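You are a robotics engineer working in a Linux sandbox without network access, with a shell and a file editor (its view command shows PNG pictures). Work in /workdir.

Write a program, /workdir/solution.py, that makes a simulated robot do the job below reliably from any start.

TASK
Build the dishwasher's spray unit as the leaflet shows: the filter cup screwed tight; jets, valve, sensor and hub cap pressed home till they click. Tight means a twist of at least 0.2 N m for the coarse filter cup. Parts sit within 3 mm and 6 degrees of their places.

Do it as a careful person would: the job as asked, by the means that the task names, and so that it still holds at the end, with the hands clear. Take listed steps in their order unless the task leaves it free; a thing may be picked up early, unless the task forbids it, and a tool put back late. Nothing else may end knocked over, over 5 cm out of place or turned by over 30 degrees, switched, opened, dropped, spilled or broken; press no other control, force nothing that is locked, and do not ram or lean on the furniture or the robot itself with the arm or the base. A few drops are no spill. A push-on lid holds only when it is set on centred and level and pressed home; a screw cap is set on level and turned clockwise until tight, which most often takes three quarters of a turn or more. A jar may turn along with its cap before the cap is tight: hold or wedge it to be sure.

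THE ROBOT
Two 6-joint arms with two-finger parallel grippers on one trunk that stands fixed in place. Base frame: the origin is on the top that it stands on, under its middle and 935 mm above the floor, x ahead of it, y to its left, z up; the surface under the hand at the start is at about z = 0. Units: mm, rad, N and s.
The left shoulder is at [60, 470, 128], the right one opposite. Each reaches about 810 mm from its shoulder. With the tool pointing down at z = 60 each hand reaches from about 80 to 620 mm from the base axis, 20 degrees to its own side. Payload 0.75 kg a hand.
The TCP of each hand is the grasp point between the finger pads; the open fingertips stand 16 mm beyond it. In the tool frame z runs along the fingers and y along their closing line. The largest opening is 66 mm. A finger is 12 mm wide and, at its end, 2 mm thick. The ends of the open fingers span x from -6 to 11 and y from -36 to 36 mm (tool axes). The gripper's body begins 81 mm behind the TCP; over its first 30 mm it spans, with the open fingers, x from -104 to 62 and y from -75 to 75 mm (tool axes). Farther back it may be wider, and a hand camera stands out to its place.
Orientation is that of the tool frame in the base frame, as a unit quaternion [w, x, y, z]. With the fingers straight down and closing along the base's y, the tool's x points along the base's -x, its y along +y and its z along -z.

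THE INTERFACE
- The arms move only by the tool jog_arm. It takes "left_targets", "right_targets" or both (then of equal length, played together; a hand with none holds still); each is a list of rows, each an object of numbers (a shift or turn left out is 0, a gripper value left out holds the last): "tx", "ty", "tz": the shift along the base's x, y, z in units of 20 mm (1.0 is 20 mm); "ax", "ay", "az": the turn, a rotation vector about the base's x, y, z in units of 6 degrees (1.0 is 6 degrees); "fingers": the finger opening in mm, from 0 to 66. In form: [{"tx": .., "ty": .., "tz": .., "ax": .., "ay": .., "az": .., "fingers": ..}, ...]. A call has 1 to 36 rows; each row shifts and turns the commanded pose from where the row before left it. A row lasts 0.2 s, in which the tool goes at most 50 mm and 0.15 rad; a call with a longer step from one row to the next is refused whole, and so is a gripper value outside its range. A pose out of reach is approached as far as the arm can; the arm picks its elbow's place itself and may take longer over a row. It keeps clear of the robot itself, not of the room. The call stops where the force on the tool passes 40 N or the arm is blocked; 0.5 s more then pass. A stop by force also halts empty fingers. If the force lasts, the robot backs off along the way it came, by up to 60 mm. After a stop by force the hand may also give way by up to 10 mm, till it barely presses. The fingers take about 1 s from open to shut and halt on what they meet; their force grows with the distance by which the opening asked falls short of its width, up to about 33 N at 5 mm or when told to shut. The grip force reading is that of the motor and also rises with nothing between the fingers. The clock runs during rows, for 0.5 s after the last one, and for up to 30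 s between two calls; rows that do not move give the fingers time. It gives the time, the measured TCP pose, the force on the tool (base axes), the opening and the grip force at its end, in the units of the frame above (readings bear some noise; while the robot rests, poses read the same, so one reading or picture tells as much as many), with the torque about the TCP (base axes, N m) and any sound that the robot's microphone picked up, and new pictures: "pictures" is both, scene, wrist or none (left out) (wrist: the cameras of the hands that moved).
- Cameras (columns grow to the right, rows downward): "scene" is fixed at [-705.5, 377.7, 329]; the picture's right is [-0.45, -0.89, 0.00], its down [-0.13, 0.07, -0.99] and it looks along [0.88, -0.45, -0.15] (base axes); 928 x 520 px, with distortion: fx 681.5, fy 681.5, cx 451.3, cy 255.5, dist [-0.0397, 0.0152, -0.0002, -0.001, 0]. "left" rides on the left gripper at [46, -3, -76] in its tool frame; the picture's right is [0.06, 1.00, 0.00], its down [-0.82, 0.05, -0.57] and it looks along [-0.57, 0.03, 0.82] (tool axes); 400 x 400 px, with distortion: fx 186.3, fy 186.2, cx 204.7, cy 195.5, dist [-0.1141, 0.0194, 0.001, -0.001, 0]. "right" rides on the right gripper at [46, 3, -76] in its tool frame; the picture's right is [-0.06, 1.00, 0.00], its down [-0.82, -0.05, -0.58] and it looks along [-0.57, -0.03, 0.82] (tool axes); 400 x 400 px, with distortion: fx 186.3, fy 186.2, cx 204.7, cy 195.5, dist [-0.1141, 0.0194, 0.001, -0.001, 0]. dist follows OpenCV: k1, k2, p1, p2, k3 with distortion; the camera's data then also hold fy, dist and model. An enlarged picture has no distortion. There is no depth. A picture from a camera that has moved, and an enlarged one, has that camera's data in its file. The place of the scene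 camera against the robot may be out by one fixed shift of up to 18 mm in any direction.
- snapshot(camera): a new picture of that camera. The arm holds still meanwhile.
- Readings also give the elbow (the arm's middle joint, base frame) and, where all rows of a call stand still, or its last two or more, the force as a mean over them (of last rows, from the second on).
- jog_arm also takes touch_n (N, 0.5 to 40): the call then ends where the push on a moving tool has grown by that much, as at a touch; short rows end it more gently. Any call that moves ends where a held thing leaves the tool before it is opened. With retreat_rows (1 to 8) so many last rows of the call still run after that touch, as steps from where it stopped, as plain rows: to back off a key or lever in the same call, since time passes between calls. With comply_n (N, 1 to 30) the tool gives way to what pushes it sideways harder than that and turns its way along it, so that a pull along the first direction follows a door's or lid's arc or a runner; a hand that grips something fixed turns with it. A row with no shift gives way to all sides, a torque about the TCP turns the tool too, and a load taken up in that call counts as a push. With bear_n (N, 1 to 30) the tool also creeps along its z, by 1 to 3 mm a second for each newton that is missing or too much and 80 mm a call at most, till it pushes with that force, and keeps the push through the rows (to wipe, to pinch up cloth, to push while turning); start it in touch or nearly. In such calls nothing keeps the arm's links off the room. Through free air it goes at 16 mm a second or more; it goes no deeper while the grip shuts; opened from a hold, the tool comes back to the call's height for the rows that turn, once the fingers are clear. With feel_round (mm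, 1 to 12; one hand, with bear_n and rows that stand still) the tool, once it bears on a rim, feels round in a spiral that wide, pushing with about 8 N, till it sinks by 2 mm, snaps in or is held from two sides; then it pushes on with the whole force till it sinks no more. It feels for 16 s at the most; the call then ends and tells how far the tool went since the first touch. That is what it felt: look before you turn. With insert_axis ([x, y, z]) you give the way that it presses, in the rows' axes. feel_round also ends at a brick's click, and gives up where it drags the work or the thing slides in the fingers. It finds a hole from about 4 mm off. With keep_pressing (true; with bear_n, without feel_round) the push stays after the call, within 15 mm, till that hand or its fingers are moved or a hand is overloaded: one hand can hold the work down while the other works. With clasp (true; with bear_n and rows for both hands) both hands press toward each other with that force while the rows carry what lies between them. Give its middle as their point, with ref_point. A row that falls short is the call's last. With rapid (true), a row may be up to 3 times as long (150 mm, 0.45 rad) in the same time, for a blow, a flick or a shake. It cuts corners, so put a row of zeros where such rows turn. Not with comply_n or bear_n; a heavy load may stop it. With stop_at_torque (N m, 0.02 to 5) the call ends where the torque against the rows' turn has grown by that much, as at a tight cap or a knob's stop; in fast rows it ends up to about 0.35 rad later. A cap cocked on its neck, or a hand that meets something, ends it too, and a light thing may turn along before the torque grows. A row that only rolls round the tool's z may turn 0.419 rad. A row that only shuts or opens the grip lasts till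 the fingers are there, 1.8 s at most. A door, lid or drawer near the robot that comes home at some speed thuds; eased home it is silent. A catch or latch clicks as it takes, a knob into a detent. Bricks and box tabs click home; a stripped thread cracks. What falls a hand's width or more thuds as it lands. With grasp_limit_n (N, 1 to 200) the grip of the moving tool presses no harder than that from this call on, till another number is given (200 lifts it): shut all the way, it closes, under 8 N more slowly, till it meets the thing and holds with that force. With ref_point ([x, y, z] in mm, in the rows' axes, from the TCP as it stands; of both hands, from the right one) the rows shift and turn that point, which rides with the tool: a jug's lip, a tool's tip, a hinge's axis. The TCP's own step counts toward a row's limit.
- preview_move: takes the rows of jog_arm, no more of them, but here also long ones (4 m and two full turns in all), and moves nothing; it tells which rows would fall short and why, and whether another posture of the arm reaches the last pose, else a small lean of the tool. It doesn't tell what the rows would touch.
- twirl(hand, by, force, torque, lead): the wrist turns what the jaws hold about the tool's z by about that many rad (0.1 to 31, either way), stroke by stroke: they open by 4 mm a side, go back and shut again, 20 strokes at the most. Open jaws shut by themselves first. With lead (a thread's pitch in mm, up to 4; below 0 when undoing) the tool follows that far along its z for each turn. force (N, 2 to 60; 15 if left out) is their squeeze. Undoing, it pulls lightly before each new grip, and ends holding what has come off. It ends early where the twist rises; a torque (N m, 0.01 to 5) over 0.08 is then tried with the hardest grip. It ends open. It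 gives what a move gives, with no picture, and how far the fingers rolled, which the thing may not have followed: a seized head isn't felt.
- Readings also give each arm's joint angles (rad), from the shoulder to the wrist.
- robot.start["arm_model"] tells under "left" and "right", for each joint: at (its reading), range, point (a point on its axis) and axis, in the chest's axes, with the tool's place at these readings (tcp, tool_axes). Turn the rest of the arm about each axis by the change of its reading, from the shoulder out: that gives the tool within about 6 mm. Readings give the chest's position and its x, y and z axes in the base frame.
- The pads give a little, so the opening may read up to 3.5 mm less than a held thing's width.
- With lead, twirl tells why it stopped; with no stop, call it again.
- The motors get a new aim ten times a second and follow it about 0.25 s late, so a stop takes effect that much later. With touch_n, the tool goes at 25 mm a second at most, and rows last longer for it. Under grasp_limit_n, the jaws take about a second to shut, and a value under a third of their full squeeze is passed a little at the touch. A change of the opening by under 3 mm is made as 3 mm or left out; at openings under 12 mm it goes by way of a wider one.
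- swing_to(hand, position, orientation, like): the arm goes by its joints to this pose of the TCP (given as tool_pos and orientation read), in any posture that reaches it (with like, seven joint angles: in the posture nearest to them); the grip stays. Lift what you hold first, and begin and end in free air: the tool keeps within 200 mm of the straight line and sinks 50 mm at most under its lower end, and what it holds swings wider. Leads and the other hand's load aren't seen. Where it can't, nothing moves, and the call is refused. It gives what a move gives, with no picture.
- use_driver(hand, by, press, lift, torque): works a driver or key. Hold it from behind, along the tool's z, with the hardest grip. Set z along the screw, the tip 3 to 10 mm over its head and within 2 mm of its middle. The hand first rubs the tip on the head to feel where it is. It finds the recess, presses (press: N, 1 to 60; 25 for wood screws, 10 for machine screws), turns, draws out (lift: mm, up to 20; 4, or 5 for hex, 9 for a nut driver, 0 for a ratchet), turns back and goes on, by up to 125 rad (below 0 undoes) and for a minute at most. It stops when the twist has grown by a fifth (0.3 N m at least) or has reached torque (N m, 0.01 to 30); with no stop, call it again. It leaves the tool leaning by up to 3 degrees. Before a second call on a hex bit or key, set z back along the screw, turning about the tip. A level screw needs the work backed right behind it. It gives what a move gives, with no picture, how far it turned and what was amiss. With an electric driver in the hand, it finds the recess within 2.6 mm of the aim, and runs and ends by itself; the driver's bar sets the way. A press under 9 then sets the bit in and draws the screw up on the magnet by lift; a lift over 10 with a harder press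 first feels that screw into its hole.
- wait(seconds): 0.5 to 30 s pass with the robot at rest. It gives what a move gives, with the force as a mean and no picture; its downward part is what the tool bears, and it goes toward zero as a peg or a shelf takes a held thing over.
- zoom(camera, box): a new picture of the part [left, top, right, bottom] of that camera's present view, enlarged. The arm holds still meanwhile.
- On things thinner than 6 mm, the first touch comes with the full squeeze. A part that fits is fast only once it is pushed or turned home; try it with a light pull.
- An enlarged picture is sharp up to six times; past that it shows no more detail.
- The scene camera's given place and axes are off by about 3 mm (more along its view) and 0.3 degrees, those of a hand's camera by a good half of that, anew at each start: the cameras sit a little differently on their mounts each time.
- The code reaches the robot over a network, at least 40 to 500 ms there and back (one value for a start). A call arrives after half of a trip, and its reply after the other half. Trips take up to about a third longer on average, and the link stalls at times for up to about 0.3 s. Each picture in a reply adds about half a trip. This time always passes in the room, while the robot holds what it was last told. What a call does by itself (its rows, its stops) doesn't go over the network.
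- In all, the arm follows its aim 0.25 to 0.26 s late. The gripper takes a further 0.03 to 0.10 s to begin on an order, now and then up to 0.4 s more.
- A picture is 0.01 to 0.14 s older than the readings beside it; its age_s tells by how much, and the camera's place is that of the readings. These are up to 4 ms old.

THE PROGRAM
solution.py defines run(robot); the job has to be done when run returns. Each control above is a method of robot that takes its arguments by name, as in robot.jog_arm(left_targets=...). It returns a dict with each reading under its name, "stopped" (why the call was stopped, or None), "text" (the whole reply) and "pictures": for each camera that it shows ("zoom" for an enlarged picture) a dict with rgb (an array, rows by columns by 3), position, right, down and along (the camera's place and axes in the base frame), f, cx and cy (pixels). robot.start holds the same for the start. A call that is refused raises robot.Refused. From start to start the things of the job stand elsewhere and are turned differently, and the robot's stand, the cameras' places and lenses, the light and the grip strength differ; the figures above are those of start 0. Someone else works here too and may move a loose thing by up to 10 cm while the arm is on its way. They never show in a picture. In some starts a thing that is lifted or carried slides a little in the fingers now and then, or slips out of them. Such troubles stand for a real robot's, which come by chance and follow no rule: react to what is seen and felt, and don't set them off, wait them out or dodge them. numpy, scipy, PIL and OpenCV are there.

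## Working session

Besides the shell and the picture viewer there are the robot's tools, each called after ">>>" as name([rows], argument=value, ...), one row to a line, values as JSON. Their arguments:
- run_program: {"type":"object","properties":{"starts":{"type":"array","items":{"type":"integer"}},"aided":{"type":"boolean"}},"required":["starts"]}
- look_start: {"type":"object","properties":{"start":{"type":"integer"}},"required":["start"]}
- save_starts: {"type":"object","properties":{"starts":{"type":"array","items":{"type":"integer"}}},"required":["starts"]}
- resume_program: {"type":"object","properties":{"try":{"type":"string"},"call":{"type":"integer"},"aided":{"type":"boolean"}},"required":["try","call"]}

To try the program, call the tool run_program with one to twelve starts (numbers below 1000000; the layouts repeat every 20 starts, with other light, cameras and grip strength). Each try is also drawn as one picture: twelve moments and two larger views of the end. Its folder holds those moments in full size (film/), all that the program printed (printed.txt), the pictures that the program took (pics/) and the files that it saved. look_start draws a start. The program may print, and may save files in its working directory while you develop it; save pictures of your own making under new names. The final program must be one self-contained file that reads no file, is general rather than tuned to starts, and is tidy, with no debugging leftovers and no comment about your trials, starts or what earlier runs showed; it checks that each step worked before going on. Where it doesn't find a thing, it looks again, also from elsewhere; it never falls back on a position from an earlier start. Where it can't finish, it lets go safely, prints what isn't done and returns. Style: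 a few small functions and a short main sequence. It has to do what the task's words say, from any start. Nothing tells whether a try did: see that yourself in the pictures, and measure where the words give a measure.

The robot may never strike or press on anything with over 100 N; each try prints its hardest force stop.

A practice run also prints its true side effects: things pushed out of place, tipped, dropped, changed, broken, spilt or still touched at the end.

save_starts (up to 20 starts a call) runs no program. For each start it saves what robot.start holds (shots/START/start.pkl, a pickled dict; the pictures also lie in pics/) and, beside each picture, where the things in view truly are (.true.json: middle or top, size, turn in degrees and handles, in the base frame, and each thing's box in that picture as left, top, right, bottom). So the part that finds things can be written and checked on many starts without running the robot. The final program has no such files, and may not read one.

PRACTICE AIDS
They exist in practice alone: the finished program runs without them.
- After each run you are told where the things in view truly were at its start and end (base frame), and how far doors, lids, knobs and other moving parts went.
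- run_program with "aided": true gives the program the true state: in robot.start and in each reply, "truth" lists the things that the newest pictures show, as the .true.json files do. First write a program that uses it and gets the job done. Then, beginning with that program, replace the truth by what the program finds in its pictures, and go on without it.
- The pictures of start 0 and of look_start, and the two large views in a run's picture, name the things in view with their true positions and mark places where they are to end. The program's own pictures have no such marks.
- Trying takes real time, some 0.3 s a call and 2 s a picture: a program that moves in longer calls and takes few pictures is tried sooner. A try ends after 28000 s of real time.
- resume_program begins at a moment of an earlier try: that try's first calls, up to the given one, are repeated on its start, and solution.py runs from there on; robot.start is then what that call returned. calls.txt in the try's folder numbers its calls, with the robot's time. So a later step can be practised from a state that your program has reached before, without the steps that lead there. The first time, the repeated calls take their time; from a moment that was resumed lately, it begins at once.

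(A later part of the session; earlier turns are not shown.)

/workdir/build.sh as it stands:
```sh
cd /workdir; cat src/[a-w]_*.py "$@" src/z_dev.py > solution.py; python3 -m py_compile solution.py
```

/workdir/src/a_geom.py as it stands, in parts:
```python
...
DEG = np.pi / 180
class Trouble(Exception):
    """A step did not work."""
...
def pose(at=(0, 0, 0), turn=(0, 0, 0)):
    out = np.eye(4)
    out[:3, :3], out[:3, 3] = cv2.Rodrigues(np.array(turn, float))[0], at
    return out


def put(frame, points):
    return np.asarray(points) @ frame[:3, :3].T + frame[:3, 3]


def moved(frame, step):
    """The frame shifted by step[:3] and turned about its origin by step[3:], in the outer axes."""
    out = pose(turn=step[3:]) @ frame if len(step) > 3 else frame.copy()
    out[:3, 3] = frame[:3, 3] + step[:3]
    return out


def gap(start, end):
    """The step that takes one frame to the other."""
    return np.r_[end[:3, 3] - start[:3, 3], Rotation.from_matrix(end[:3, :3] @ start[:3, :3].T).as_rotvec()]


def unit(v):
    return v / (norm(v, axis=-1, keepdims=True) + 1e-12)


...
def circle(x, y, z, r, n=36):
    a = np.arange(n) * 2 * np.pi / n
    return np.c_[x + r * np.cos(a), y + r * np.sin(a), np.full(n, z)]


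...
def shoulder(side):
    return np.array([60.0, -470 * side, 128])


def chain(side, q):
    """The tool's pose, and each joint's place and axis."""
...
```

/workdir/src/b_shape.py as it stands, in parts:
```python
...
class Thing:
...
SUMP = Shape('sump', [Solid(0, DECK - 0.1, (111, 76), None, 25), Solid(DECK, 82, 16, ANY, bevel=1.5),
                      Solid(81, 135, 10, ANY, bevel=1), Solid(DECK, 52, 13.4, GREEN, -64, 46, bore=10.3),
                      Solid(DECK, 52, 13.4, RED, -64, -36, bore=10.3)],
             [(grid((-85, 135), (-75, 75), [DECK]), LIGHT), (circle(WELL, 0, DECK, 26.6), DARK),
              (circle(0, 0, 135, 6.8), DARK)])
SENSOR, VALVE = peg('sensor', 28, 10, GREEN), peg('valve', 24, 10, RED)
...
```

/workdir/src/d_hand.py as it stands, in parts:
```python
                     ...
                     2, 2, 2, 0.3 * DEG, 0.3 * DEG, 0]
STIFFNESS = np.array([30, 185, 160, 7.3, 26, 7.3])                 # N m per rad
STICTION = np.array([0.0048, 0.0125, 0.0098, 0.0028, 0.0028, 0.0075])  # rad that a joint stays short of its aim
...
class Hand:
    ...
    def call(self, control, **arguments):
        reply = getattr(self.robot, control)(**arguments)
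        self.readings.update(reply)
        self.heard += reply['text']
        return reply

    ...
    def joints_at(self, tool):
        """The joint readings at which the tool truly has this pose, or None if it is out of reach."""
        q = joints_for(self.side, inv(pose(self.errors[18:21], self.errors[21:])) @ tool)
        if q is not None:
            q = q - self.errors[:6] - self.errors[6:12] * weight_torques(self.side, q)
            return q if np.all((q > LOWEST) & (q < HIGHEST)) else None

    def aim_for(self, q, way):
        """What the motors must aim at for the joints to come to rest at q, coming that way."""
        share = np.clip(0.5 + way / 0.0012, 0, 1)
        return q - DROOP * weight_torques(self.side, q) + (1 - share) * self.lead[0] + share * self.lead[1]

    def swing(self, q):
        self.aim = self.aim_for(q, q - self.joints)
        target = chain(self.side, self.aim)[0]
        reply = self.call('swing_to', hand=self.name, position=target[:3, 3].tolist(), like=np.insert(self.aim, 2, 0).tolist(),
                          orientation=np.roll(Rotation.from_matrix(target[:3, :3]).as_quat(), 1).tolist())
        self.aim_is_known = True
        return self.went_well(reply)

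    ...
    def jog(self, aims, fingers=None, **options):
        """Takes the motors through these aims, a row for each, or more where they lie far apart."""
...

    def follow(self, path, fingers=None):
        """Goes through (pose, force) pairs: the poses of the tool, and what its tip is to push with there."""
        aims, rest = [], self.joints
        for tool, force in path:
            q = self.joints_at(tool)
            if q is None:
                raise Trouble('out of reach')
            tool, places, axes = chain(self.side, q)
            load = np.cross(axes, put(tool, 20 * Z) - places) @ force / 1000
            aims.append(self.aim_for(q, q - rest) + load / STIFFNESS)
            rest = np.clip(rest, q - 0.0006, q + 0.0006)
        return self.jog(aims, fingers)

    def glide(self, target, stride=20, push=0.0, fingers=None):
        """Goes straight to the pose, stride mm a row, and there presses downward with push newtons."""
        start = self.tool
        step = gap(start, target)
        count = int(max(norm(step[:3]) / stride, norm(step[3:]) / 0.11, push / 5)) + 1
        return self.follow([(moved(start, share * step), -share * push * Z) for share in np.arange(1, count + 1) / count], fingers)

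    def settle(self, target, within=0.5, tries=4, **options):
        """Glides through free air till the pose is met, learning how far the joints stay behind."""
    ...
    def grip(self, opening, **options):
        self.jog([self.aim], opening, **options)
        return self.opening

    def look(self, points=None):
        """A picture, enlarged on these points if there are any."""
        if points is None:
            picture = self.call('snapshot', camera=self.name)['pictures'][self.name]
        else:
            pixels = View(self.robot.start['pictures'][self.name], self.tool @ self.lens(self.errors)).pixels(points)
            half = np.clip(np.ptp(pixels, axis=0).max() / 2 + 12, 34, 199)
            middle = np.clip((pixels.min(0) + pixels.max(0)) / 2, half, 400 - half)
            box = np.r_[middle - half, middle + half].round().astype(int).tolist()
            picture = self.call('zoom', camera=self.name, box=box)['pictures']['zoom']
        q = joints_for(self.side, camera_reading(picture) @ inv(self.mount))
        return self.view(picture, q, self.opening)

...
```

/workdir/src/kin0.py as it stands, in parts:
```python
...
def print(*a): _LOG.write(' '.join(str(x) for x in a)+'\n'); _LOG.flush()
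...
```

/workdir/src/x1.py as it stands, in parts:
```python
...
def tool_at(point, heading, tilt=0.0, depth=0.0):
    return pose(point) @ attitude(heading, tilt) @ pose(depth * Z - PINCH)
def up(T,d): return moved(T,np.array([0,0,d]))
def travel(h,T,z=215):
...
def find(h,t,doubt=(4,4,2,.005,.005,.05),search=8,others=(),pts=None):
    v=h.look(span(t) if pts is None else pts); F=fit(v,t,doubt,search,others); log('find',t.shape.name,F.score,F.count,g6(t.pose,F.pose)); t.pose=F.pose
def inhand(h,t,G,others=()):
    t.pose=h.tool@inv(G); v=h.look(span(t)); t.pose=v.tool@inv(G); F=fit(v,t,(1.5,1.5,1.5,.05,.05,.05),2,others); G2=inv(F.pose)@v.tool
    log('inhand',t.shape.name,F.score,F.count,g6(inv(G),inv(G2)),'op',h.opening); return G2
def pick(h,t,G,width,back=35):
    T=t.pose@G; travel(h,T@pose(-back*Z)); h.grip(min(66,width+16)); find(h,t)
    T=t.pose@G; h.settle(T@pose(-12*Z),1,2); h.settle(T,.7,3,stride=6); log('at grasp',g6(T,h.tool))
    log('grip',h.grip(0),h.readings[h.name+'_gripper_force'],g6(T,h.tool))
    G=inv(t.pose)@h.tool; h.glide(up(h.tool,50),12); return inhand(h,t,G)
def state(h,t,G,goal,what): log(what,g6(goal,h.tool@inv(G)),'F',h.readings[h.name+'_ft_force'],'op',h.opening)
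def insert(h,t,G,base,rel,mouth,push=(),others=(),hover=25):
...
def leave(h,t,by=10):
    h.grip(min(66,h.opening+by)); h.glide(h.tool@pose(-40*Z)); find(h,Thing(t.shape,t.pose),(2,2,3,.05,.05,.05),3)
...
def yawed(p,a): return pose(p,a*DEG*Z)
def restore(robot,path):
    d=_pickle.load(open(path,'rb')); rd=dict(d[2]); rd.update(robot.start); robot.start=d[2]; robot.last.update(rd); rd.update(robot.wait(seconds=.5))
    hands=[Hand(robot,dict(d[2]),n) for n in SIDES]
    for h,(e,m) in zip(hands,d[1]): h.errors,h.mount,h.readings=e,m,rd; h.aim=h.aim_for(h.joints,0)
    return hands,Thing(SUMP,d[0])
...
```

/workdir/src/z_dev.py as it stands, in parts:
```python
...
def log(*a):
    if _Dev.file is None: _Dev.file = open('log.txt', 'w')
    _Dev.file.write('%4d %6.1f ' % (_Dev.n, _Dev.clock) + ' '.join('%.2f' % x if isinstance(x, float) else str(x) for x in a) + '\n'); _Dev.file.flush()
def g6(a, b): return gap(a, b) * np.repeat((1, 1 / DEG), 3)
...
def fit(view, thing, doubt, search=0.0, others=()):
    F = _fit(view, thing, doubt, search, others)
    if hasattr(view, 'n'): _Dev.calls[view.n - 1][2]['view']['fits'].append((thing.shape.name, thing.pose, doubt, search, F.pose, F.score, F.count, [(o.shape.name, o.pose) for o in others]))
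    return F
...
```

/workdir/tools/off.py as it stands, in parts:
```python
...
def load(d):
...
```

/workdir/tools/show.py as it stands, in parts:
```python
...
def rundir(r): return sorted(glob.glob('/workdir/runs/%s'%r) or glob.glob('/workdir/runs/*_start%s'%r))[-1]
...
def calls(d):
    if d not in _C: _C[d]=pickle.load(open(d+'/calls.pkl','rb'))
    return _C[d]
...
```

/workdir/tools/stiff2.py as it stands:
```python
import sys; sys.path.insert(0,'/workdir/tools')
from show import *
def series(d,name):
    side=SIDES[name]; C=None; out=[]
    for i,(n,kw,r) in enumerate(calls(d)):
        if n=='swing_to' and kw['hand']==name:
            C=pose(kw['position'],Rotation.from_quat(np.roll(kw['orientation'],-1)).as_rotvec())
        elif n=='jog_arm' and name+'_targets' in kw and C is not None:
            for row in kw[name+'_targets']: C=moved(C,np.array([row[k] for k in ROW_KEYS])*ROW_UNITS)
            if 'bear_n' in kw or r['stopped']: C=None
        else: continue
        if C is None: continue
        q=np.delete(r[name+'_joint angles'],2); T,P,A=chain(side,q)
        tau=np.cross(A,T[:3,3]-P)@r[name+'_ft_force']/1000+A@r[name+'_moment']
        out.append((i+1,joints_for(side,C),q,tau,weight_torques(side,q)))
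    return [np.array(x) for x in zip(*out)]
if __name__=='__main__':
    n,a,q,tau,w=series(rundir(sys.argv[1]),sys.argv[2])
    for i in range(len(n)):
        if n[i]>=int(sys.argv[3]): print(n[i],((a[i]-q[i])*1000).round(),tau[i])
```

View /workdir/tmp/a.png

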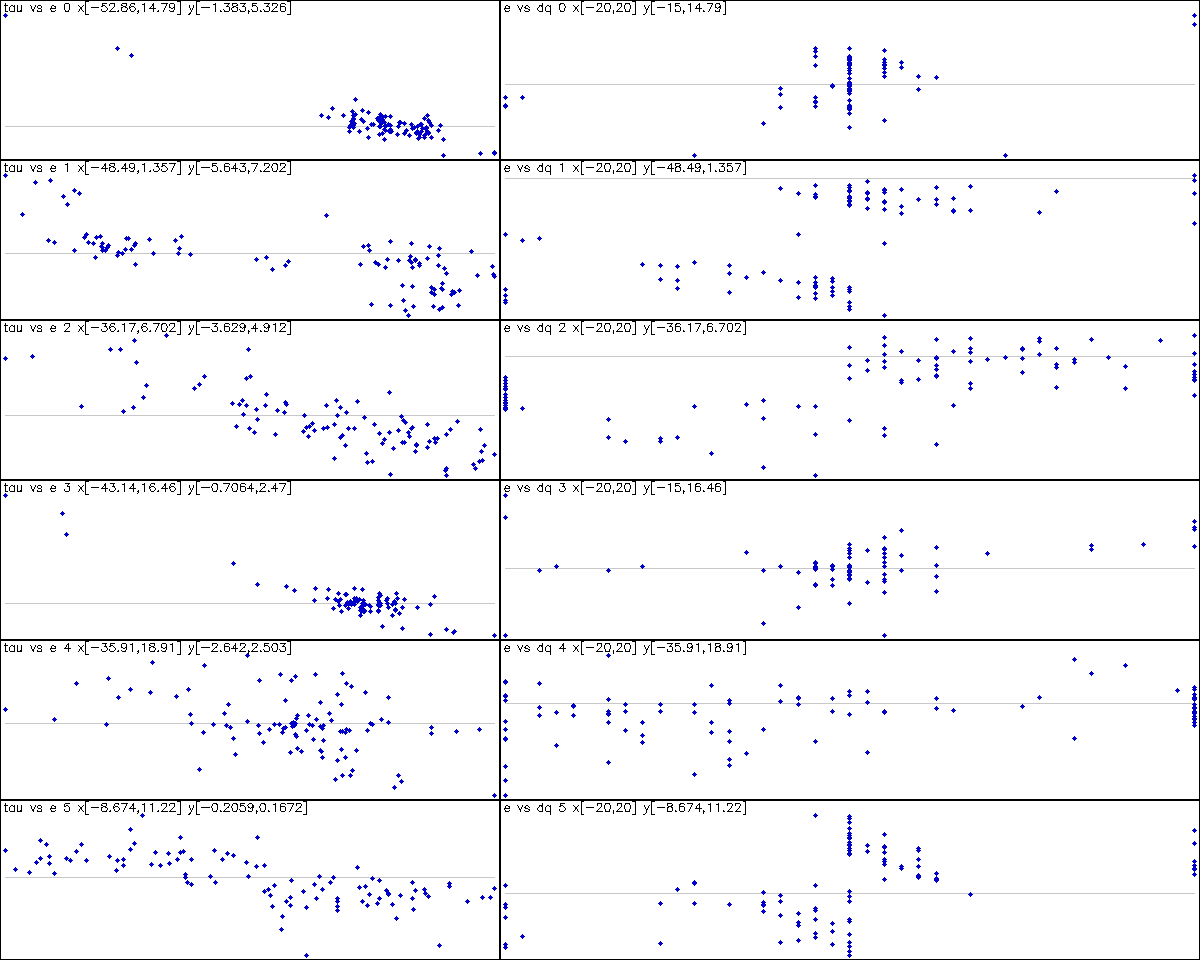

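```bash
cd /workdir && cat tools/stiff.py; cat > tmp/s3.py <<'EOF'
import sys; sys.path.insert(0,'/workdir/tools')
from stiff2 import *
d=rundir('008_start0'); n,a,q,tau,w=series(d,'left')
m=n>=19
e=(a-q); A=[];B=[]
for i in np.where(m)[0]:
    T,P,Ax=chain(-1,q[i]); JT=np.c_[np.cross(Ax,T[:3,3]-P)/1000,Ax]; r=calls(d)[n[i]-1][2]
    Ji=inv(JT); A.append(np.c_[-Ji*e[i],Ji[:,[1,2,4]],Ji[:,[3,4]]*w[i,[3,4]]]); B.append(np.r_[r['left_ft_force'],r['left_moment']])
A=np.array(A);B=np.array(B)
for sl in (slice(0,3),slice(3,6)):
    c=np.linalg.lstsq(A[:,sl].reshape(-1,A.shape[2]),B[:,sl].ravel(),rcond=None)[0]; print(c,(A@c-B).std(0),B.std(0))
    if sl.start==0:
        for k in range(-18,-2): print(n[m][k],B[k],(A@c)[k])
EOF
python3 tmp/s3.py
```

```text
__name__='x'
exec(open('/workdir/tools/cal2.py').read())
def jac(h,q):
    p,R=fk(h,q); J=[]
    for e in np.eye(6):
        p1,R1=fk(h,q+1e-5*e); J.append(np.r_[(p1-p)/1e3,Rot.from_matrix(R1@R.T).as_rotvec()]/1e-5)
    return np.array(J).T
np.set_printoptions(precision=4)
for h in SIDE:
  E=[];G=[];Tq=[];Sg=[];ST=[]
  for dname in ('004_start0','005_start0','005_start3','005_start5'):
    log=pickle.load(open('runs/%s/log.pkl'%dname,'rb')); prev=j6(log[0][2][h+'_joint angles'])
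    for n,kw,r,t in log:
        if n=='swing_to' and kw['hand']==h and 'like' in kw:
            qc=j6(kw['like']); q=j6(r[h+'_joint angles']); q=min(ik(h,r[h+'_tool_pos'],q2R(r[h+'_orientation'])),key=lambda a:abs(a-q).max())
            E.append(q-qc); G.append(grav(h,q)); Tq.append(jac(h,q).T@np.r_[r[h+'_ft_force'],r[h+'_moment']]); Sg.append(np.tanh((q-prev)/.03)); prev=q; ST.append(dname[-1])
  E,G,Tq,Sg,ST=map(np.array,(E,G,Tq,Sg,ST))
  for j in range(6):
    A=np.c_[G[:,j],Sg[:,j],np.ones(len(E))]; c=np.linalg.lstsq(A,E[:,j],rcond=1e-6)[0]
    B=np.c_[E[:,j],G[:,j],np.ones(len(E))]; k=np.linalg.lstsq(B,Tq[:,j],rcond=1e-6)[0]
    print(h[0],j,'err=g,sgn,1',c,'sd %.4f'%np.std(A@c-E[:,j]),'| tau=e,g,1',k,'sd %.3f'%np.std(B@k-Tq[:,j]), [round(np.linalg.lstsq(A[ST==s],E[ST==s,j],rcond=1e-6)[0][1].item(),4) for s in '035'])
[  86.05   70.91   61.25 -437.8   -30.     -6.77   -2.37   -1.34   -0.43    7.91   -0.54] [1.49 2.73 3.91 2.15 3.49 0.25] [2.82 4.56 5.03 0.13 0.08 0.06]
104 [ 1.5  -0.6  -6.3   0.3   0.01 -0.09] [ 0.14  0.21 -3.5  -2.42  2.42  0.41]
105 [-1.7   5.2   7.4   0.07  0.17  0.01] [-1.99  4.38  1.12  0.61 -4.44  0.42]
106 [-12.7    4.2    8.3    0.02   0.41   0.08] [-10.72   2.85   1.26   8.56 -19.52   0.16]
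107 [ 3.6  -1.2   2.8   0.25 -0.08 -0.19] [ 3.29 -2.07  0.84 -3.64  7.23 -0.08]
108 [ 0.4  -0.2  -2.7  -0.04 -0.03  0.03] [ 0.76 -1.86 -0.74 -0.04 -0.27  0.05]
109 [-0.1  -0.7   2.    0.03 -0.02  0.09] [-1.17  0.17  2.59 -2.06  2.29  0.14]
110 [-1.    1.    1.4   0.04 -0.02  0.07] [-0.97 -0.43  2.44 -0.95  0.59  0.14]
111 [ 0.1  -0.1   6.3  -0.1   0.04  0.07] [-0.28 -0.76  3.66  3.02 -5.78  0.06]
112 [-5.4  -3.8   9.3  -0.08  0.3   0.09] [ -4.99  -2.48   3.93   8.8  -15.48  -0.05]
113 [ 3.7  -2.5   0.5   0.14 -0.15  0.  ] [ 3.95 -2.66  1.39 -2.41  5.43 -0.11]
114 [ 0.5   0.   -2.8   0.   -0.03  0.  ] [ 2.09 -4.66 -0.49  0.1   0.73  0.  ]
115 [-4.    6.3  -0.6   0.02 -0.02  0.1 ] [-5.36  7.87  0.13 -3.41  1.46  0.63]
116 [-3.6   5.8  -0.3   0.05 -0.07  0.05] [-5.58  8.22  0.22 -3.1   0.81  0.65]
117 [-2.8   0.4   6.5  -0.15  0.06  0.04] [-0.26 -1.36  3.9   3.79 -6.9   0.03]
118 [-10.5    5.8    3.5   -0.06   0.23   0.16] [ -5.46  -1.86   2.98   8.14 -15.52  -0.11]
119 [ 3.9  -2.4   2.1   0.27 -0.06 -0.12] [ 2.26  0.71  0.38 -3.15  5.02  0.  ]
[-5.83 -0.4  -0.01  6.6   6.78  5.54 -0.73  0.12  0.52 -0.09 -0.89] [2.89 4.62 4.98 0.07 0.05 0.05] [2.82 4.56 5.03 0.13 0.08 0.06]
```

```bash
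cd /workdir && cat > tmp/s3.py <<'EOF'
import sys; sys.path.insert(0,'/workdir/tools')
from stiff2 import *
d=rundir('008_start0'); n,a,q,tau,w=series(d,'left')
m=n>=0
e=(a-q); JT=[];B=[]
for i in np.where(m)[0]:
    T,P,Ax=chain(-1,q[i]); JT.append(np.c_[np.cross(Ax,T[:3,3]-P)/1000,Ax]); r=calls(d)[n[i]-1][2]; B.append(np.r_[r['left_ft_force'],r['left_moment']])
JT=np.array(JT);B=np.array(B);e=e[m];w=w[m]
def model(x,free):
    K=x[:6]; t=-K*e-w*np.r_[0,x[6:10],0]; W=np.r_[1,np.exp(x[11:16])] if free else np.ones(6)
    A=JT*W[:,None]; H=np.swapaxes(A,1,2)@A+np.diag([1e-4]*3+[np.exp(x[10])]*3)
    return np.linalg.solve(H,np.swapaxes(A,1,2)@(t*W)[...,None])[...,0]
for free in (0,1):
    s=least_squares(lambda x:np.r_[((model(x,free)-B)/np.repeat((.5,.03),3)).ravel(),x[11:]*.3],np.r_[80,150,150,20,40,10,.3,.3,.3,.3,0,np.zeros(5)])
    print(s.x,(model(s.x,free)-B).std(0))
for k in range(-45,-2): print(n[m][k],B[k],(B-model(s.x,free))[k][:3],(e[k]*1000).round())
EOF
python3 tmp/s3.py
```

```text
[ 68.68 142.15 171.74  94.2  133.3   63.87   0.37   0.6    1.08   1.8    1.9    0.     0.     0.     0.     0.  ] [1.25 2.15 2.89 0.1  0.06 0.04]
[  85.68  188.01  157.01 5011.48  268.75   17.93    0.44    0.49   14.82    2.65   -3.43   -3.17   -1.78   -4.89   -3.01   -1.84] [1.16 2.01 2.54 0.08 0.05 0.04]
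77 [ 0.8  -0.6   8.9   0.15  0.01 -0.03] [-0.62  0.52  2.34] [  5. -11.   6.   0. -13.  -1.]
78 [-0.7  -0.2  -1.7  -0.01 -0.09 -0.07] [-0.32 -0.97  4.75] [ -1. -35. -25.  -1.   5.   6.]
79 [ 3.2  -8.2   0.    0.01 -0.01  0.05] [-0.09  0.58  0.16] [ -2. -39.   7.   3. -14.  -6.]
80 [ 3.   -5.7  -0.8   0.05  0.04  0.03] [-0.89  1.38  0.51] [  6. -38.   2.   4. -10.  -7.]
81 [-0.8   0.7   6.1  -0.04  0.04  0.08] [-1.22  1.25  1.8 ] [ 2. -4. -0. -3. -1. -6.]
82 [  3.7  -11.8   -1.5   -0.31  -0.12   0.07] [-0.41  0.91  2.7 ] [ -6. -30.   5.  -4.  19.  -5.]
83 [-2.5   5.3   4.3  -0.11  0.   -0.03] [-1.23  1.43  0.31] [  2.   1. -10.  -1.   1.   3.]
84 [ -0.3    1.   -10.3   -0.09  -0.02  -0.04] [-0.61  1.81 -2.47] [ -0. -41. -25.   0.   6.   2.]
85 [ 1.1  -1.    0.1   0.41  0.14  0.04] [ 0.79 -0.1  -0.3 ] [ -1. -41.  -7.   4. -30.  -2.]
86 [ -1.9    4.5  -10.     0.28   0.07  -0.07] [-1.34  0.9  -7.41] [  5. -41. -22.   4. -24.   4.]
87 [-2.    5.8   7.    0.03  0.09  0.05] [-0.94  1.45  0.09] [  5.  -2.  -4.  -1. -17.  -6.]
88 [  5.3  -11.3   -2.    -0.03   0.04   0.1 ] [ 0.8  -0.89  0.48] [  1. -31.   5.  -6.   8.  -2.]
89 [-2.9   7.5   4.2   0.03 -0.1  -0.06] [-0.87  1.84 -0.55] [  2.   1. -12.   0.  -4.   3.]
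90 [  0.    -0.1  -13.    -0.23  -0.06  -0.12] [-0.1   0.46 -1.  ] [ -1. -44. -34.   1.  17.   3.]
91 [-0.5  -0.6  -1.3   0.45  0.21 -0.03] [ 0.28  0.94 -2.33] [ -8. -44.  -5.   5. -36.  -8.]
92 [-2.8   3.9  -7.6   0.2   0.11  0.05] [-0.91  3.31 -6.41] [ -9. -42. -15.   4. -28.  -9.]
93 [-3.2   4.   10.3   0.36  0.14  0.03] [-0.93  0.49  2.5 ] [ -5.  -5.  -1.  -5. -23.   1.]
94 [ 2.5  -9.8  -4.2  -0.22  0.02 -0.04] [-0.11 -0.36 -1.16] [ -8. -31.   1.  -9.   8.   2.]
95 [-4.    6.9   4.4  -0.05  0.12  0.  ] [-1.94  2.23 -1.24] [-1. -0. -8. -1. -7.  4.]
96 [ -0.3   -0.3  -12.7   -0.25  -0.16  -0.08] [ 0.17 -0.93 -0.52] [ -1. -45. -36.   1.  15.   3.]
97 [ 3.3  -1.1  -1.3   0.4   0.07 -0.01] [ 1.71 -0.75  0.42] [  8. -43. -12.   5. -25.   1.]
98 [ 0.1   3.1  -9.2   0.24 -0.01 -0.05] [ 0.34 -1.22 -4.89] [  8. -42. -27.   3. -20.  11.]
99 [-2.2   6.1  10.3   0.32  0.23 -0.07] [-0.44 -0.3   2.87] [  5.  -2.  -7.  -0. -22.   2.]
100 [  5.4  -10.3   -0.8    0.12  -0.06   0.06] [ 1.82 -3.42  3.07] [  4. -31.  -4.   0.   8.   1.]
101 [-2.6   8.7   3.   -0.01  0.04 -0.08] [-0.6   1.93 -1.69] [  4.   1. -13.   0.  -5.   4.]
102 [ -0.7    0.3  -13.8   -0.19  -0.09  -0.19] [-1.45  1.86 -4.43] [  0. -48. -26.   0.   5.   4.]
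103 [-6.1  11.2  -5.5   0.09 -0.13  0.03] [-2.22  3.03 -5.67] [ -3. -16. -25.  11.  -9.  -2.]
104 [ 1.5  -0.6  -6.3   0.3   0.01 -0.09] [ 1.76 -4.27 -1.64] [  6. -47. -24.   9. -15.   7.]
105 [-1.7   5.2   7.4   0.07  0.17  0.01] [ 0.16 -0.98  1.03] [  4.  -5.  -8.  -8. -15.   0.]
106 [-12.7    4.2    8.3    0.02   0.41   0.08] [-0.86 -1.85  1.39] [-53.  -3. -15. -43. -19.  -4.]
107 [ 3.6  -1.2   2.8   0.25 -0.08 -0.19] [ 1.14 -1.16 -0.9 ] [ 13. -21.  -1.  16. -14.   9.]
108 [ 0.4  -0.2  -2.7  -0.04 -0.03  0.03] [-0.11  0.63  0.76] [  0. -36. -16.  -1.  -4.   6.]
109 [-0.1  -0.7   2.    0.03 -0.02  0.09] [ 0.28  0.31 -2.62] [-5. -4. -0.  9. -1. -3.]
110 [-1.    1.    1.4   0.04 -0.02  0.07] [-0.51  1.95 -2.79] [-5. -7. -1.  5. -2. -4.]
111 [ 0.1  -0.1   6.3  -0.1   0.04  0.07] [0.52 0.18 0.43] [ -3.  -3.   1. -12.  -4.  -2.]
112 [-5.4  -3.8   9.3  -0.08  0.3   0.09] [ 0.4  -2.68  4.12] [-35.  -4.  -4. -36.  -4.   2.]
113 [ 3.7  -2.5   0.5   0.14 -0.15  0.  ] [ 0.3  -0.86 -1.73] [ 15. -22.  -1.  11.  -7.   5.]
114 [ 0.5   0.   -2.8   0.   -0.03  0.  ] [-0.87  2.74  0.46] [  0. -40. -12.   1.  -6.   6.]
115 [-4.    6.3  -0.6   0.02 -0.02  0.1 ] [-0.91  1.1  -1.45] [ -4.  -5. -19.   9.   2.  -7.]
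116 [-3.6   5.8  -0.3   0.05 -0.07  0.05] [-0.36  0.37 -1.18] [ -5.  -4. -20.   7.   3.  -7.]
117 [-2.8   0.4   6.5  -0.15  0.06  0.04] [-2.27  1.11  0.5 ] [ -4.  -3.   2. -15.  -3.  -1.]
118 [-10.5    5.8    3.5   -0.06   0.23   0.16] [-3.59  5.13 -4.02] [-37.  -4.  -3. -36. -14.  -3.]
119 [ 3.9  -2.4   2.1   0.27 -0.06 -0.12] [ 1.97 -4.26 -0.3 ] [ 15. -20.  -7.  11. -10.   7.]
```

```bash
cd /workdir && cat > tmp/s4.py <<'EOF'
import sys; sys.path.insert(0,'/workdir/tools')
from stiff2 import *
d=rundir(sys.argv[1]); name=sys.argv[2]; n,a,q,tau,w=series(d,name); ref=np.array(calls(d)[int(sys.argv[3])-1][2][name+'_tool_pos'])
for i in range(len(n)):
    if int(sys.argv[4])<=n[i]<=int(sys.argv[5]):
        r=calls(d)[n[i]-1][2]; print(n[i],np.array(r[name+'_tool_pos'])-ref,r[name+'_ft_force'],((a[i]-q[i])*1000).round())
EOF
python3 tmp/s4.py 008_start0 left 77 66 108
```

```text
66 [0.8 0.9 6.7] [2.0, -4.8, -1.7] [ -0. -38. -16.  -1.   3.   4.]
67 [ 1.2 -0.3  7.1] [-0.5, 3.3, 0.7] [  5.  -4. -15.  -2.   2.  10.]
68 [0.5 1.  2.8] [-0.6, 1.3, -0.2] [  3. -11.  -7.   4.   0.   6.]
69 [0.3 0.7 0.5] [-1.0, 0.5, 6.0] [ -5.  -7.   1.   4. -11.  -2.]
70 [0.9 0.2 8.5] [2.7, -5.9, -1.0] [ -0. -36. -12.  -1.   2.   2.]
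71 [-0.2  1.7  2.9] [4.9, -9.3, -0.4] [  4. -37.  -5.   4.   1.  -4.]
72 [-0.4  2.   3. ] [4.1, -8.9, 1.2] [  1. -35.  -7.   2.   2.  -0.]
73 [0.1 1.3 1. ] [1.1, -0.5, 5.6] [  4.  -8.   6.   2. -11.   8.]
74 [0.  1.2 7.4] [-0.2, -1.4, -2.0] [ -1. -40. -12.  -3.  -2.   7.]
75 [ 0.4 -0.1  5.9] [0.5, -0.5, 2.4] [  5. -10.   3.   1.  -4.   6.]
76 [ 0.4 -0.1  5.2] [0.7, -1.0, 1.1] [  5. -10.   1.   2.  -5.   6.]
77 [0. 0. 0.] [0.8, -0.6, 8.9] [  5. -11.   6.   0. -13.  -1.]
78 [-0.7  1.2  5.4] [-0.7, -0.2, -1.7] [ -1. -35. -25.  -1.   5.   6.]
79 [0.9 3.6 5. ] [3.2, -8.2, 0.0] [ -2. -39.   7.   3. -14.  -6.]
80 [0.8 3.9 4.5] [3.0, -5.7, -0.8] [  6. -38.   2.   4. -10.  -7.]
81 [-1.7  3.9 -1. ] [-0.8, 0.7, 6.1] [ 2. -4. -0. -3. -1. -6.]
82 [-1.6  5.6 -1.6] [3.7, -11.8, -1.5] [ -6. -30.   5.  -4.  19.  -5.]
83 [-1.2  2.3 -2.6] [-2.5, 5.3, 4.3] [  2.   1. -10.  -1.   1.   3.]
84 [-1.2  3.6  1.7] [-0.3, 1.0, -10.3] [ -0. -41. -25.   0.   6.   2.]
85 [-2.7  9.5 -1.6] [1.1, -1.0, 0.1] [ -1. -41.  -7.   4. -30.  -2.]
86 [-3.3  8.4 -1.3] [-1.9, 4.5, -10.0] [  5. -41. -22.   4. -24.   4.]
87 [-2.8  6.2 -1.5] [-2.0, 5.8, 7.0] [  5.  -2.  -4.  -1. -17.  -6.]
88 [-2.8  6.6 -1.4] [5.3, -11.3, -2.0] [  1. -31.   5.  -6.   8.  -2.]
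89 [-2.2  2.5 -2.6] [-2.9, 7.5, 4.2] [  2.   1. -12.   0.  -4.   3.]
90 [-2.6  3.9 -1.2] [0.0, -0.1, -13.0] [ -1. -44. -34.   1.  17.   3.]
91 [-3.4  9.  -1.7] [-0.5, -0.6, -1.3] [ -8. -44.  -5.   5. -36.  -8.]
92 [-3.3  9.  -1.7] [-2.8, 3.9, -7.6] [ -9. -42. -15.   4. -28.  -9.]
93 [-2.   7.1 -1.9] [-3.2, 4.0, 10.3] [ -5.  -5.  -1.  -5. -23.   1.]
94 [-2.2  7.6 -1.8] [2.5, -9.8, -4.2] [ -8. -31.   1.  -9.   8.   2.]
95 [-0.8  2.6 -2.6] [-4.0, 6.9, 4.4] [-1. -0. -8. -1. -7.  4.]
96 [-1.8  4.9 -2.3] [-0.3, -0.3, -12.7] [ -1. -45. -36.   1.  15.   3.]
97 [-3.   8.3 -1.5] [3.3, -1.1, -1.3] [  8. -43. -12.   5. -25.   1.]
98 [-3.4  8.1 -1.4] [0.1, 3.1, -9.2] [  8. -42. -27.   3. -20.  11.]
99 [-3.6  6.4 -1.8] [-2.2, 6.1, 10.3] [  5.  -2.  -7.  -0. -22.   2.]
100 [-3.6  6.9 -1.7] [5.4, -10.3, -0.8] [  4. -31.  -4.   0.   8.   1.]
101 [-2.4  1.3 -2.9] [-2.6, 8.7, 3.0] [  4.   1. -13.   0.  -5.   4.]
102 [-3.1  3.4  0.4] [-0.7, 0.3, -13.8] [  0. -48. -26.   0.   5.   4.]
103 [ 2.6  5.4 -0.7] [-6.1, 11.2, -5.5] [ -3. -16. -25.  11.  -9.  -2.]
104 [ 2.5  4.8 -0.7] [1.5, -0.6, -6.3] [  6. -47. -24.   9. -15.   7.]
105 [ 2.5  3.7 -0.6] [-1.7, 5.2, 7.4] [  4.  -5.  -8.  -8. -15.   0.]
106 [ 2.3  3.7 -0.9] [-12.7, 4.2, 8.3] [-53.  -3. -15. -43. -19.  -4.]
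107 [ 7.8  4.9 -1.2] [3.6, -1.2, 2.8] [ 13. -21.  -1.  16. -14.   9.]
108 [ 7.7  5.2 11.6] [0.4, -0.2, -2.7] [  0. -36. -16.  -1.  -4.   6.]
```

```bash
cd /workdir && cat > src/x2.py <<'EOF'
def run(robot):
    (L,R),S=restore(robot,'/workdir/runs/007_start0/state.pkl'); h=L
    R.swing(R.joints_at(tool_at((290,-400,230),0)))
    T=tool_at((185,-20,0),-20*DEG); travel(h,up(T,30)); h.grip(0); h.settle(up(T,8),1,2)
    q0=h.joints_at(T); log(q0)
    def rep(w,look=True):
        r=h.call('wait',seconds=.5); s=''
        if look:
            v=h.look(); F=fit(v,S,(5,5,5,.03,.03,.03),5); s=(F.score,g6(v.tool,S.pose@inv(F.pose)@v.tool)*(1,1,1,10,10,10))
        log(w,g6(T,h.tool),'F',r['left_ft_force'],r['left_moment'],((h.aim-h.joints)*1000).round(),*s)
    rep('hover')
    for z in (5,3,1,-1,-3): h.follow([(up(T,z),0*Z)]); rep(z,z in(3,-3))
    T=h.tool; base=h.aim; _,P,A=chain(h.side,h.joints); J=np.cross(A,put(T,16*Z)-P)/1000
    u=unit((T[:3,3]-shoulder(h.side))*(1,1,0)); v=np.cross(Z,u)
    for p in (3,6,9,12,15):
        h.jog([base+J@(-p*Z)/STIFFNESS]); rep('push %d'%p,p%6==0)
        if h.readings['left_ft_force'][2]>24: break
    for name,d,fs in (('u',u,(1.5,3,0,-1.5,-3,0)),('v',v,(.5,1,1.5,0,-.5,-1,-1.5,0))):
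        for f in fs: h.jog([base+J@(-p*Z+f*d)/STIFFNESS]); rep('%s %.1f'%(name,f))
    for p in (9,6,3,0,-3,-6,-9): h.jog([base+J@(-p*Z)/STIFFNESS]); rep('push %d'%p,p%6==0)
    h.glide(up(T,30))
EOF
bash build.sh src/x1.py src/x2.py
```

```text
(no output)
```

>>> resume_program(try="007_start0", call=33, aided=true)

```text
start 0: the program ran to its end; ended at 115 s after 92 calls; force stops 0; side effects: none; picture: runs/009_start0/film.png
truly, at the start (base frame, mm): dishwasher sump middle [299.0, -115.0, 67.0], turned -90.0 degrees; fine filter tube middle [248.0, -315.0, 23.0], turned -54.0 degrees; flat strainer middle [395.0, -461.0, 10.0], turned -94.0 degrees; hub seal middle [365.0, 116.0, 4.0], turned 113.0 degrees; bearing ring middle [234.0, -484.0, 5.0], turned -91.0 degrees; bare spray arm middle [502.0, -278.0, 9.0], turned -89.0 degrees; thrust ring middle [425.0, -157.0, 4.0], turned -156.0 degrees; drain check valve middle [221.0, 86.0, 12.0], turned -88.0 degrees; water sensor middle [265.0, 218.0, 10.0], turned 98.0 degrees; coarse filter cup middle [248.0, -417.0, 26.0], turned -49.0 degrees; wash jet middle [304.0, 330.0, 7.0], turned 71.0 degrees; wash jet middle [366.0, 53.0, 7.0], turned -7.0 degrees; drive jet middle [293.0, 36.0, 7.0], turned -87.0 degrees; wash jet middle [365.0, 199.0, 7.0], turned -37.0 degrees; wash jet middle [262.0, 76.0, 7.0], turned -105.0 degrees; wash jet middle [331.0, 164.0, 7.0], turned 7.0 degrees
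truly, at the end (base frame, mm): dishwasher sump middle [299.0, -115.0, 67.0], turned -90.0 degrees; fine filter tube middle [248.0, -315.0, 23.0], turned -54.0 degrees; flat strainer middle [395.0, -461.0, 10.0], turned -94.0 degrees; hub seal middle [365.0, 116.0, 4.0], turned 113.0 degrees; bearing ring middle [234.0, -484.0, 5.0], turned -91.0 degrees; bare spray arm middle [502.0, -278.0, 9.0], turned -89.0 degrees; thrust ring middle [425.0, -157.0, 4.0], turned -156.0 degrees; drain check valve middle [221.0, 86.0, 12.0], turned -88.0 degrees; water sensor middle [265.0, 218.0, 10.0], turned 98.0 degrees; coarse filter cup middle [248.0, -417.0, 26.0], turned -49.0 degrees; wash jet middle [112.0, -98.0, 7.0], turned 74.0 degrees; wash jet middle [304.0, 330.0, 7.0], turned 71.0 degrees; wash jet middle [366.0, 53.0, 7.0], turned -7.0 degrees; drive jet middle [293.0, 36.0, 7.0], turned -87.0 degrees; wash jet middle [365.0, 199.0, 7.0], turned -37.0 degrees; wash jet middle [262.0, 76.0, 7.0], turned -105.0 degrees
```

```bash
cd /workdir && d=$(ls -d runs/* | tail -1); echo $d; cut -c13-220 $d/log.txt | tr -s ' '
```

```text
runs/009_start0
[1.3 0.6 1.3 0. 1.2 0.9]
hover [ 0. 0.1 8.5 -0.3 -0.1 0. ] F [1.1, -0.6, 1.8] [0.04, 0.01, 0.04] [ 4. -5. -7. 2. 4. -9.] 0.00 [0. 0. 0. 0. 0. 0.]
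5 [-0.3 -0.6 5.9 -0. 0.2 -0.3] F [-0.5, 5.3, -0.2] [-0.04, -0.06, 0.07] [ -1. -10. -15. -1. -2. -2.]
3 [ 0.5 0.5 2.4 0. -0.1 0.2] F [0.3, 1.5, 0.9] [-0.04, -0.02, -0.05] [ 3. -9. -4. -1. 0. 3.] 0.00 [0. 0. 0. 0. 0. 0.]
1 [ 0.4 -1.3 1.6 -0.2 -0.1 0. ] F [-1.2, 6.2, 0.2] [0.0, -0.07, 0.05] [ 2. -10. -16. 3. -2. -9.]
-1 [ 0.3 -1.1 0.1 -0.3 -0.1 -0.2] F [0.5, -3.4, 8.0] [0.16, 0.06, 0.09] [-1. -8. 1. 3. -1. -5.]
-3 [ 0.3 -1. 0.1 -0.3 0.1 -0. ] F [0.2, -0.4, 7.4] [0.14, -0.01, -0.08] [-0. -5. 3. -1. -5. 10.] 0.70 [-0.3 -0.8 0.2 -0.2 -0.1 2. ]
push 3 [-0.1 -0. -0.1 0. -0.1 0.2] F [-0.3, -1.9, 13.8] [0.13, 0.13, -0.12] [-1. 3. 8. -3. -4. 5.]
push 6 [-0.1 -0. -0.1 -0.2 -0.2 0.2] F [-0.2, -1.2, 14.8] [0.1, 0.17, 0.04] [-1. 14. 8. -7. 2. 5.] 0.82 [-1.1 0.3 -0. 0.7 -3.4 -0.9]
push 9 [-0.2 -0. -0.1 -0.2 -0.3 0.1] F [-0.4, -0.6, 18.3] [-0.01, 0.18, 0.01] [-2. 23. 13. -9. 3. 5.]
push 12 [-0.3 -0. -0.1 -0.1 -0.4 0.1] F [-0.2, -2.9, 23.1] [0.09, 0.2, -0.02] [ -3. 31. 18. -10. 3. 3.] 0.70 [-0.1 -0.4 0.4 1.4 -0.4 1.5]
push 15 [-0.4 -0. -0.2 -0.1 -0.4 0.1] F [-0.5, -2.5, 26.5] [0.14, 0.21, 0.06] [ -4. 39. 24. -13. 3. 3.]
u 1.5 [-0.4 -0. -0.2 -0.1 -0.4 0.1] F [-1.5, 2.1, 27.9] [0.2, 0.22, 0.04] [ -4. 38. 20. -11. -9. 3.] 0.75 [-0.1 -0.6 0.6 0.5 0.1 2.5]
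u 3.0 [-0.4 -0. -0.2 -0.1 -0.4 0.1] F [-3.6, 5.2, 30.1] [0.41, 0.25, -0.03] [ -4. 37. 17. -10. -22. 2.] 0.68 [-0. -0.7 0.5 -0.3 0.7 2.9]
u 0.0 [-0.4 -0. -0.2 -0.2 -0.5 -0. ] F [-0.3, -2.2, 26.5] [0.15, 0.22, 0.07] [ -4. 40. 22. -11. 4. 3.] 0.75 [-0.1 -0.7 0.6 -0.8 0.7 3.3]
u -1.5 [-0.5 -0.1 -0.1 -0.1 -0.7 -0.1] F [-1.0, -3.4, 24.4] [-0.13, 0.17, 0.07] [-6. 40. 26. -8. 16. 1.] 0.72 [-0. -0.7 0.6 -0.7 0.5 2.9]
u -3.0 [-0.5 -0.1 -0.1 -0. -0.7 -0.1] F [-0.4, -8.3, 21.2] [-0.28, 0.07, 0.06] [-6. 41. 30. -9. 28. 1.] 0.72 [-0. -0.7 0.6 0.4 0.2 3.4]
u 0.0 [-0.5 -0.2 -0.1 0.1 -0.7 -0.1] F [-0.8, -0.4, 24.9] [0.05, 0.13, 0.03] [-6. 37. 27. -6. -1. 1.] 0.68 [ 0. -0.7 0.5 1.1 -0.1 3.3]
v 0.5 [-0.8 0.1 -0.1 0.2 -1. -0.2] F [-3.2, -3.7, 27.7] [0.1, 0.35, 0.03] [-17. 38. 25. -14. -1. -3.] 0.92 [-0.6 -1. 0.1 0.2 -1. 6. ]
v 1.0 [-0.8 0.1 -0.1 0.2 -1.1 -0.3] F [-5.1, -2.6, 27.4] [0.09, 0.29, 0.18] [-26. 39. 25. -27. 0. -3.] 0.75 [ 0.1 -1. 0.2 0.2 0.4 4.1]
v 1.5 [-0.9 0.1 -0. 0.3 -1.5 -0.7] F [-6.3, -3.6, 26.9] [0.06, 0.37, 0.18] [-38. 39. 25. -31. -0. -3.] 0.89 [ 0.2 -0.7 0.4 2.4 0.5 3.5]
v 0.0 [-0.8 0.1 0. 0.1 -0.9 -0.2] F [-2.1, 1.0, 25.0] [0.05, 0.12, -0.09] [-8. 39. 25. -2. 0. -1.] 0.86 [-0.5 -1. 0.4 1.1 -1.1 5.9]
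v -0.5 [-0.8 0.1 -0. 0.1 -0.6 0.1] F [2.0, -3.1, 26.6] [0.1, 0.07, -0.06] [ 3. 38. 26. 5. -1. -1.] 0.77 [-0. -0.8 0.6 -0.7 0.8 3.1]
v -1.0 [-0.7 0.1 0. -0.1 -0.3 0.3] F [3.8, -3.4, 29.7] [0.26, 0.08, -0.2] [13. 39. 25. 14. 1. -1.] 0.77 [-1.1 0. 0.4 1. -3.1 -0.3]
v -1.5 [-0.5 0.1 -0. -0.1 0. 0.6] F [5.4, -2.4, 27.1] [0.18, 0.02, -0.22] [25. 39. 25. 21. 1. -0.] 0.00 [0. 0. 0. 0. 0. 0.]
v 0.0 [-0.7 0.2 -0. 0. -0.6 0.1] F [-0.9, -2.2, 26.5] [0.11, 0.26, 0.01] [-5. 39. 25. -9. 0. -1.] 0.75 [-0.1 -0.9 0.5 -0.4 0.5 3.4]
push 9 [-0.6 0.2 0.1 -0. -0.5 0.1] F [-0.7, 2.2, 17.8] [0.04, 0.08, 0.01] [-4. 22. 14. -4. -0. 1.]
push 6 [-0.5 0.2 0.1 -0. -0.5 0.1] F [0.2, -0.1, 15.5] [0.05, 0.05, -0.12] [-4. 14. 9. 0. -0. 1.] 0.68 [-0.1 -0.4 0.4 0.8 -0.2 1.8]
push 3 [-0.5 0.3 0. 0.1 -0.4 0.2] F [-0.2, 3.1, 9.8] [-0.02, -0.04, -0.03] [-4. 5. 5. 2. -3. 1.]
push 0 [-0.4 0.3 0.1 0. -0.2 0.3] F [0.7, -0.8, 9.9] [0.14, 0.06, -0.11] [-2. -3. -0. 2. -3. 1.] 0.00 [0. 0. 0. 0. 0. 0.]
push -3 [-0.1 0.2 -0.2 -0. -0.1 0.4] F [-0.8, 2.5, 3.2] [-0.01, -0.01, -0.05] [ -1. -12. -5. 4. -3. 1.]
push -6 [-0.4 -0. -0. -0.1 -0. 0.5] F [-0.1, 2.3, -0.5] [0.0, -0.02, -0.11] [ -1. -20. -10. 6. -3. 1.] 0.00 [0. 0. 0. 0. 0. 0.]
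push -9 [-0.5 -0.4 0.6 -0.2 0.1 0.6] F [-0.7, 2.4, -0.9] [-0.05, -0.03, -0.01] [ -0. -28. -14. 7. -4. 1.]
END real 61 cpu 1
```

```bash
cd /workdir
python3 - <<'EOF'
s=open('src/d_hand.py').read()
s=s.replace("STIFFNESS = np.array([30, 185, 160, 7.3, 26, 7.3])     ","STIFFNESS = np.array([95, 240, 210, 50, 55, 25])       ")
a=s.index("    def follow(self"); b=s.index("    def look(self")
s=s[:a]+'''    def load(self, q, force):
        """How much farther the motors must aim for the fingertips to push with this force."""
        tool, places, axes = chain(self.side, q)
        return np.cross(axes, put(tool, 20 * Z) - places) @ force / 1000 / STIFFNESS

    def follow(self, path, fingers=None):
        """Goes through these poses, a row for each, and comes to rest at the last."""
        aims, rest = [], self.joints
        for tool in path:
            q = self.joints_at(tool)
            if q is None:
                raise Trouble('out of reach')
            aims.append(self.aim_for(q, q - rest))
            rest = np.clip(rest, q - 0.0006, q + 0.0006)
        return self.jog(aims + [aims[-1]] * 2 + [self.aim_for(q, 0)], fingers)

    def glide(self, target, stride=20, fingers=None):
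        """Goes straight to the pose, about stride mm a row."""
        start = self.tool
        step = gap(start, target)
        count = int(max(norm(step[:3]) / stride, norm(step[3:]) / 0.11)) + 1
        return self.follow([moved(start, share * step) for share in np.arange(1, count + 1) / count], fingers)

    def settle(self, target, within=0.5, tries=4, **options):
        """Glides through free air till the pose is met."""
        for _ in range(tries):
            if not self.glide(target, **options):
                return False
            if norm(gap(self.tool, target)[:3]) < within:
                break
        return True

    def push(self, force, rows=2, target=None):
        """Pushes with this force from where the tool stands."""
        q = self.joints if target is None else self.joints_at(target)
        return self.jog(np.linspace(self.aim, self.aim_for(q, 0) + self.load(q, force), rows + 1)[1:])

    def grip(self, opening, **options):
        self.jog([self.aim], opening, **options)
        return self.opening

'''+s[b:]
open('src/d_hand.py','w').write(s)
EOF
cat > src/x2.py <<'EOF'
def run(robot):
    (L,R),S=restore(robot,'/workdir/runs/007_start0/state.pkl'); h=L
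    R.swing(R.joints_at(tool_at((290,-400,230),0)))
    t=Thing(VALVE,yawed((221,86,0),-60)); G=pick(L,t,tool_at((0,0,11),0),20)
    rel=yawed((-64,-36,44),90); mouth=8
    travel(h,up(S.pose@rel@G,mouth+40)); G=inhand(h,t,G); t.pose=h.tool@inv(G)
    b=Thing(SUMP,S.pose); find(h,b,(2,2,1,.002,.002,.002),0,[t],put(b.pose@rel,circle(0,0,mouth,30))); goal=b.pose@rel
    for d in ((3,0),(2,0),(1,0),(-3,0),(-2,0),(-1,0),(0,3),(0,2),(0,1),(0,-3),(0,-2),(0,-1),(0,0),(0,1.3)):
        T=moved(goal@G,np.r_[d,0]); h.settle(up(T,mouth+3),.6,3); state(h,t,G,goal,'above %s'%(d,)); h.glide(up(T,mouth-3),2); state(h,t,G,goal,'    plain')
        h.look(put(goal,circle(0,0,mouth,15)))
        if d!=(0,1.3): h.glide(up(h.tool,8))
    for p in (5,8,11,14,17,20,23):
        h.push(-p*Z); state(h,t,G,goal,'push %d'%p)
    h.push(0*Z); state(h,t,G,goal,'rest'); inhand(h,t,G); t.pose=goal; leave(h,t)
EOF
bash build.sh src/x1.py src/x2.py
```

```text
(no output)
```

>>> resume_program(try="007_start0", call=33, aided=true)

```text
start 0: the program ran to its end; ended at 185 s after 112 calls; force stops 0; side effects: none; picture: runs/010_start0/film.png
truly, at the start (base frame, mm): dishwasher sump middle [299.0, -115.0, 67.0], turned -90.0 degrees; fine filter tube middle [248.0, -315.0, 23.0], turned -54.0 degrees; flat strainer middle [395.0, -461.0, 10.0], turned -94.0 degrees; hub seal middle [365.0, 116.0, 4.0], turned 113.0 degrees; bearing ring middle [234.0, -484.0, 5.0], turned -91.0 degrees; bare spray arm middle [502.0, -278.0, 9.0], turned -89.0 degrees; thrust ring middle [425.0, -157.0, 4.0], turned -156.0 degrees; drain check valve middle [221.0, 86.0, 12.0], turned -88.0 degrees; water sensor middle [265.0, 218.0, 10.0], turned 98.0 degrees; coarse filter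 cup middle [248.0, -417.0, 26.0], turned -49.0 degrees; wash jet middle [304.0, 330.0, 7.0], turned 71.0 degrees; wash jet middle [366.0, 53.0, 7.0], turned -7.0 degrees; drive jet middle [293.0, 36.0, 7.0], turned -87.0 degrees; wash jet middle [365.0, 199.0, 7.0], turned -37.0 degrees; wash jet middle [262.0, 76.0, 7.0], turned -105.0 degrees; wash jet middle [331.0, 164.0, 7.0], turned 7.0 degrees
truly, at the end (base frame, mm): dishwasher sump middle [300.0, -115.0, 67.0], turned -90.0 degrees; fine filter tube middle [248.0, -315.0, 23.0], turned -54.0 degrees; flat strainer middle [395.0, -461.0, 10.0], turned -94.0 degrees; hub seal middle [365.0, 116.0, 4.0], turned 113.0 degrees; bearing ring middle [234.0, -484.0, 5.0], turned -91.0 degrees; bare spray arm middle [502.0, -278.0, 9.0], turned -89.0 degrees; thrust ring middle [425.0, -157.0, 4.0], turned -156.0 degrees; drain check valve middle [267.0, -26.0, 57.0], turned -30.0 degrees; water sensor middle [265.0, 218.0, 10.0], turned 98.0 degrees; coarse filter cup middle [248.0, -417.0, 26.0], turned -49.0 degrees; wash jet middle [304.0, 330.0, 7.0], turned 71.0 degrees; wash jet middle [366.0, 53.0, 7.0], turned -7.0 degrees; drive jet middle [293.0, 36.0, 7.0], turned -87.0 degrees; wash jet middle [365.0, 199.0, 7.0], turned -37.0 degrees; wash jet middle [262.0, 76.0, 7.0], turned -105.0 degrees; wash jet middle [331.0, 164.0, 7.0], turned 7.0 degrees
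```

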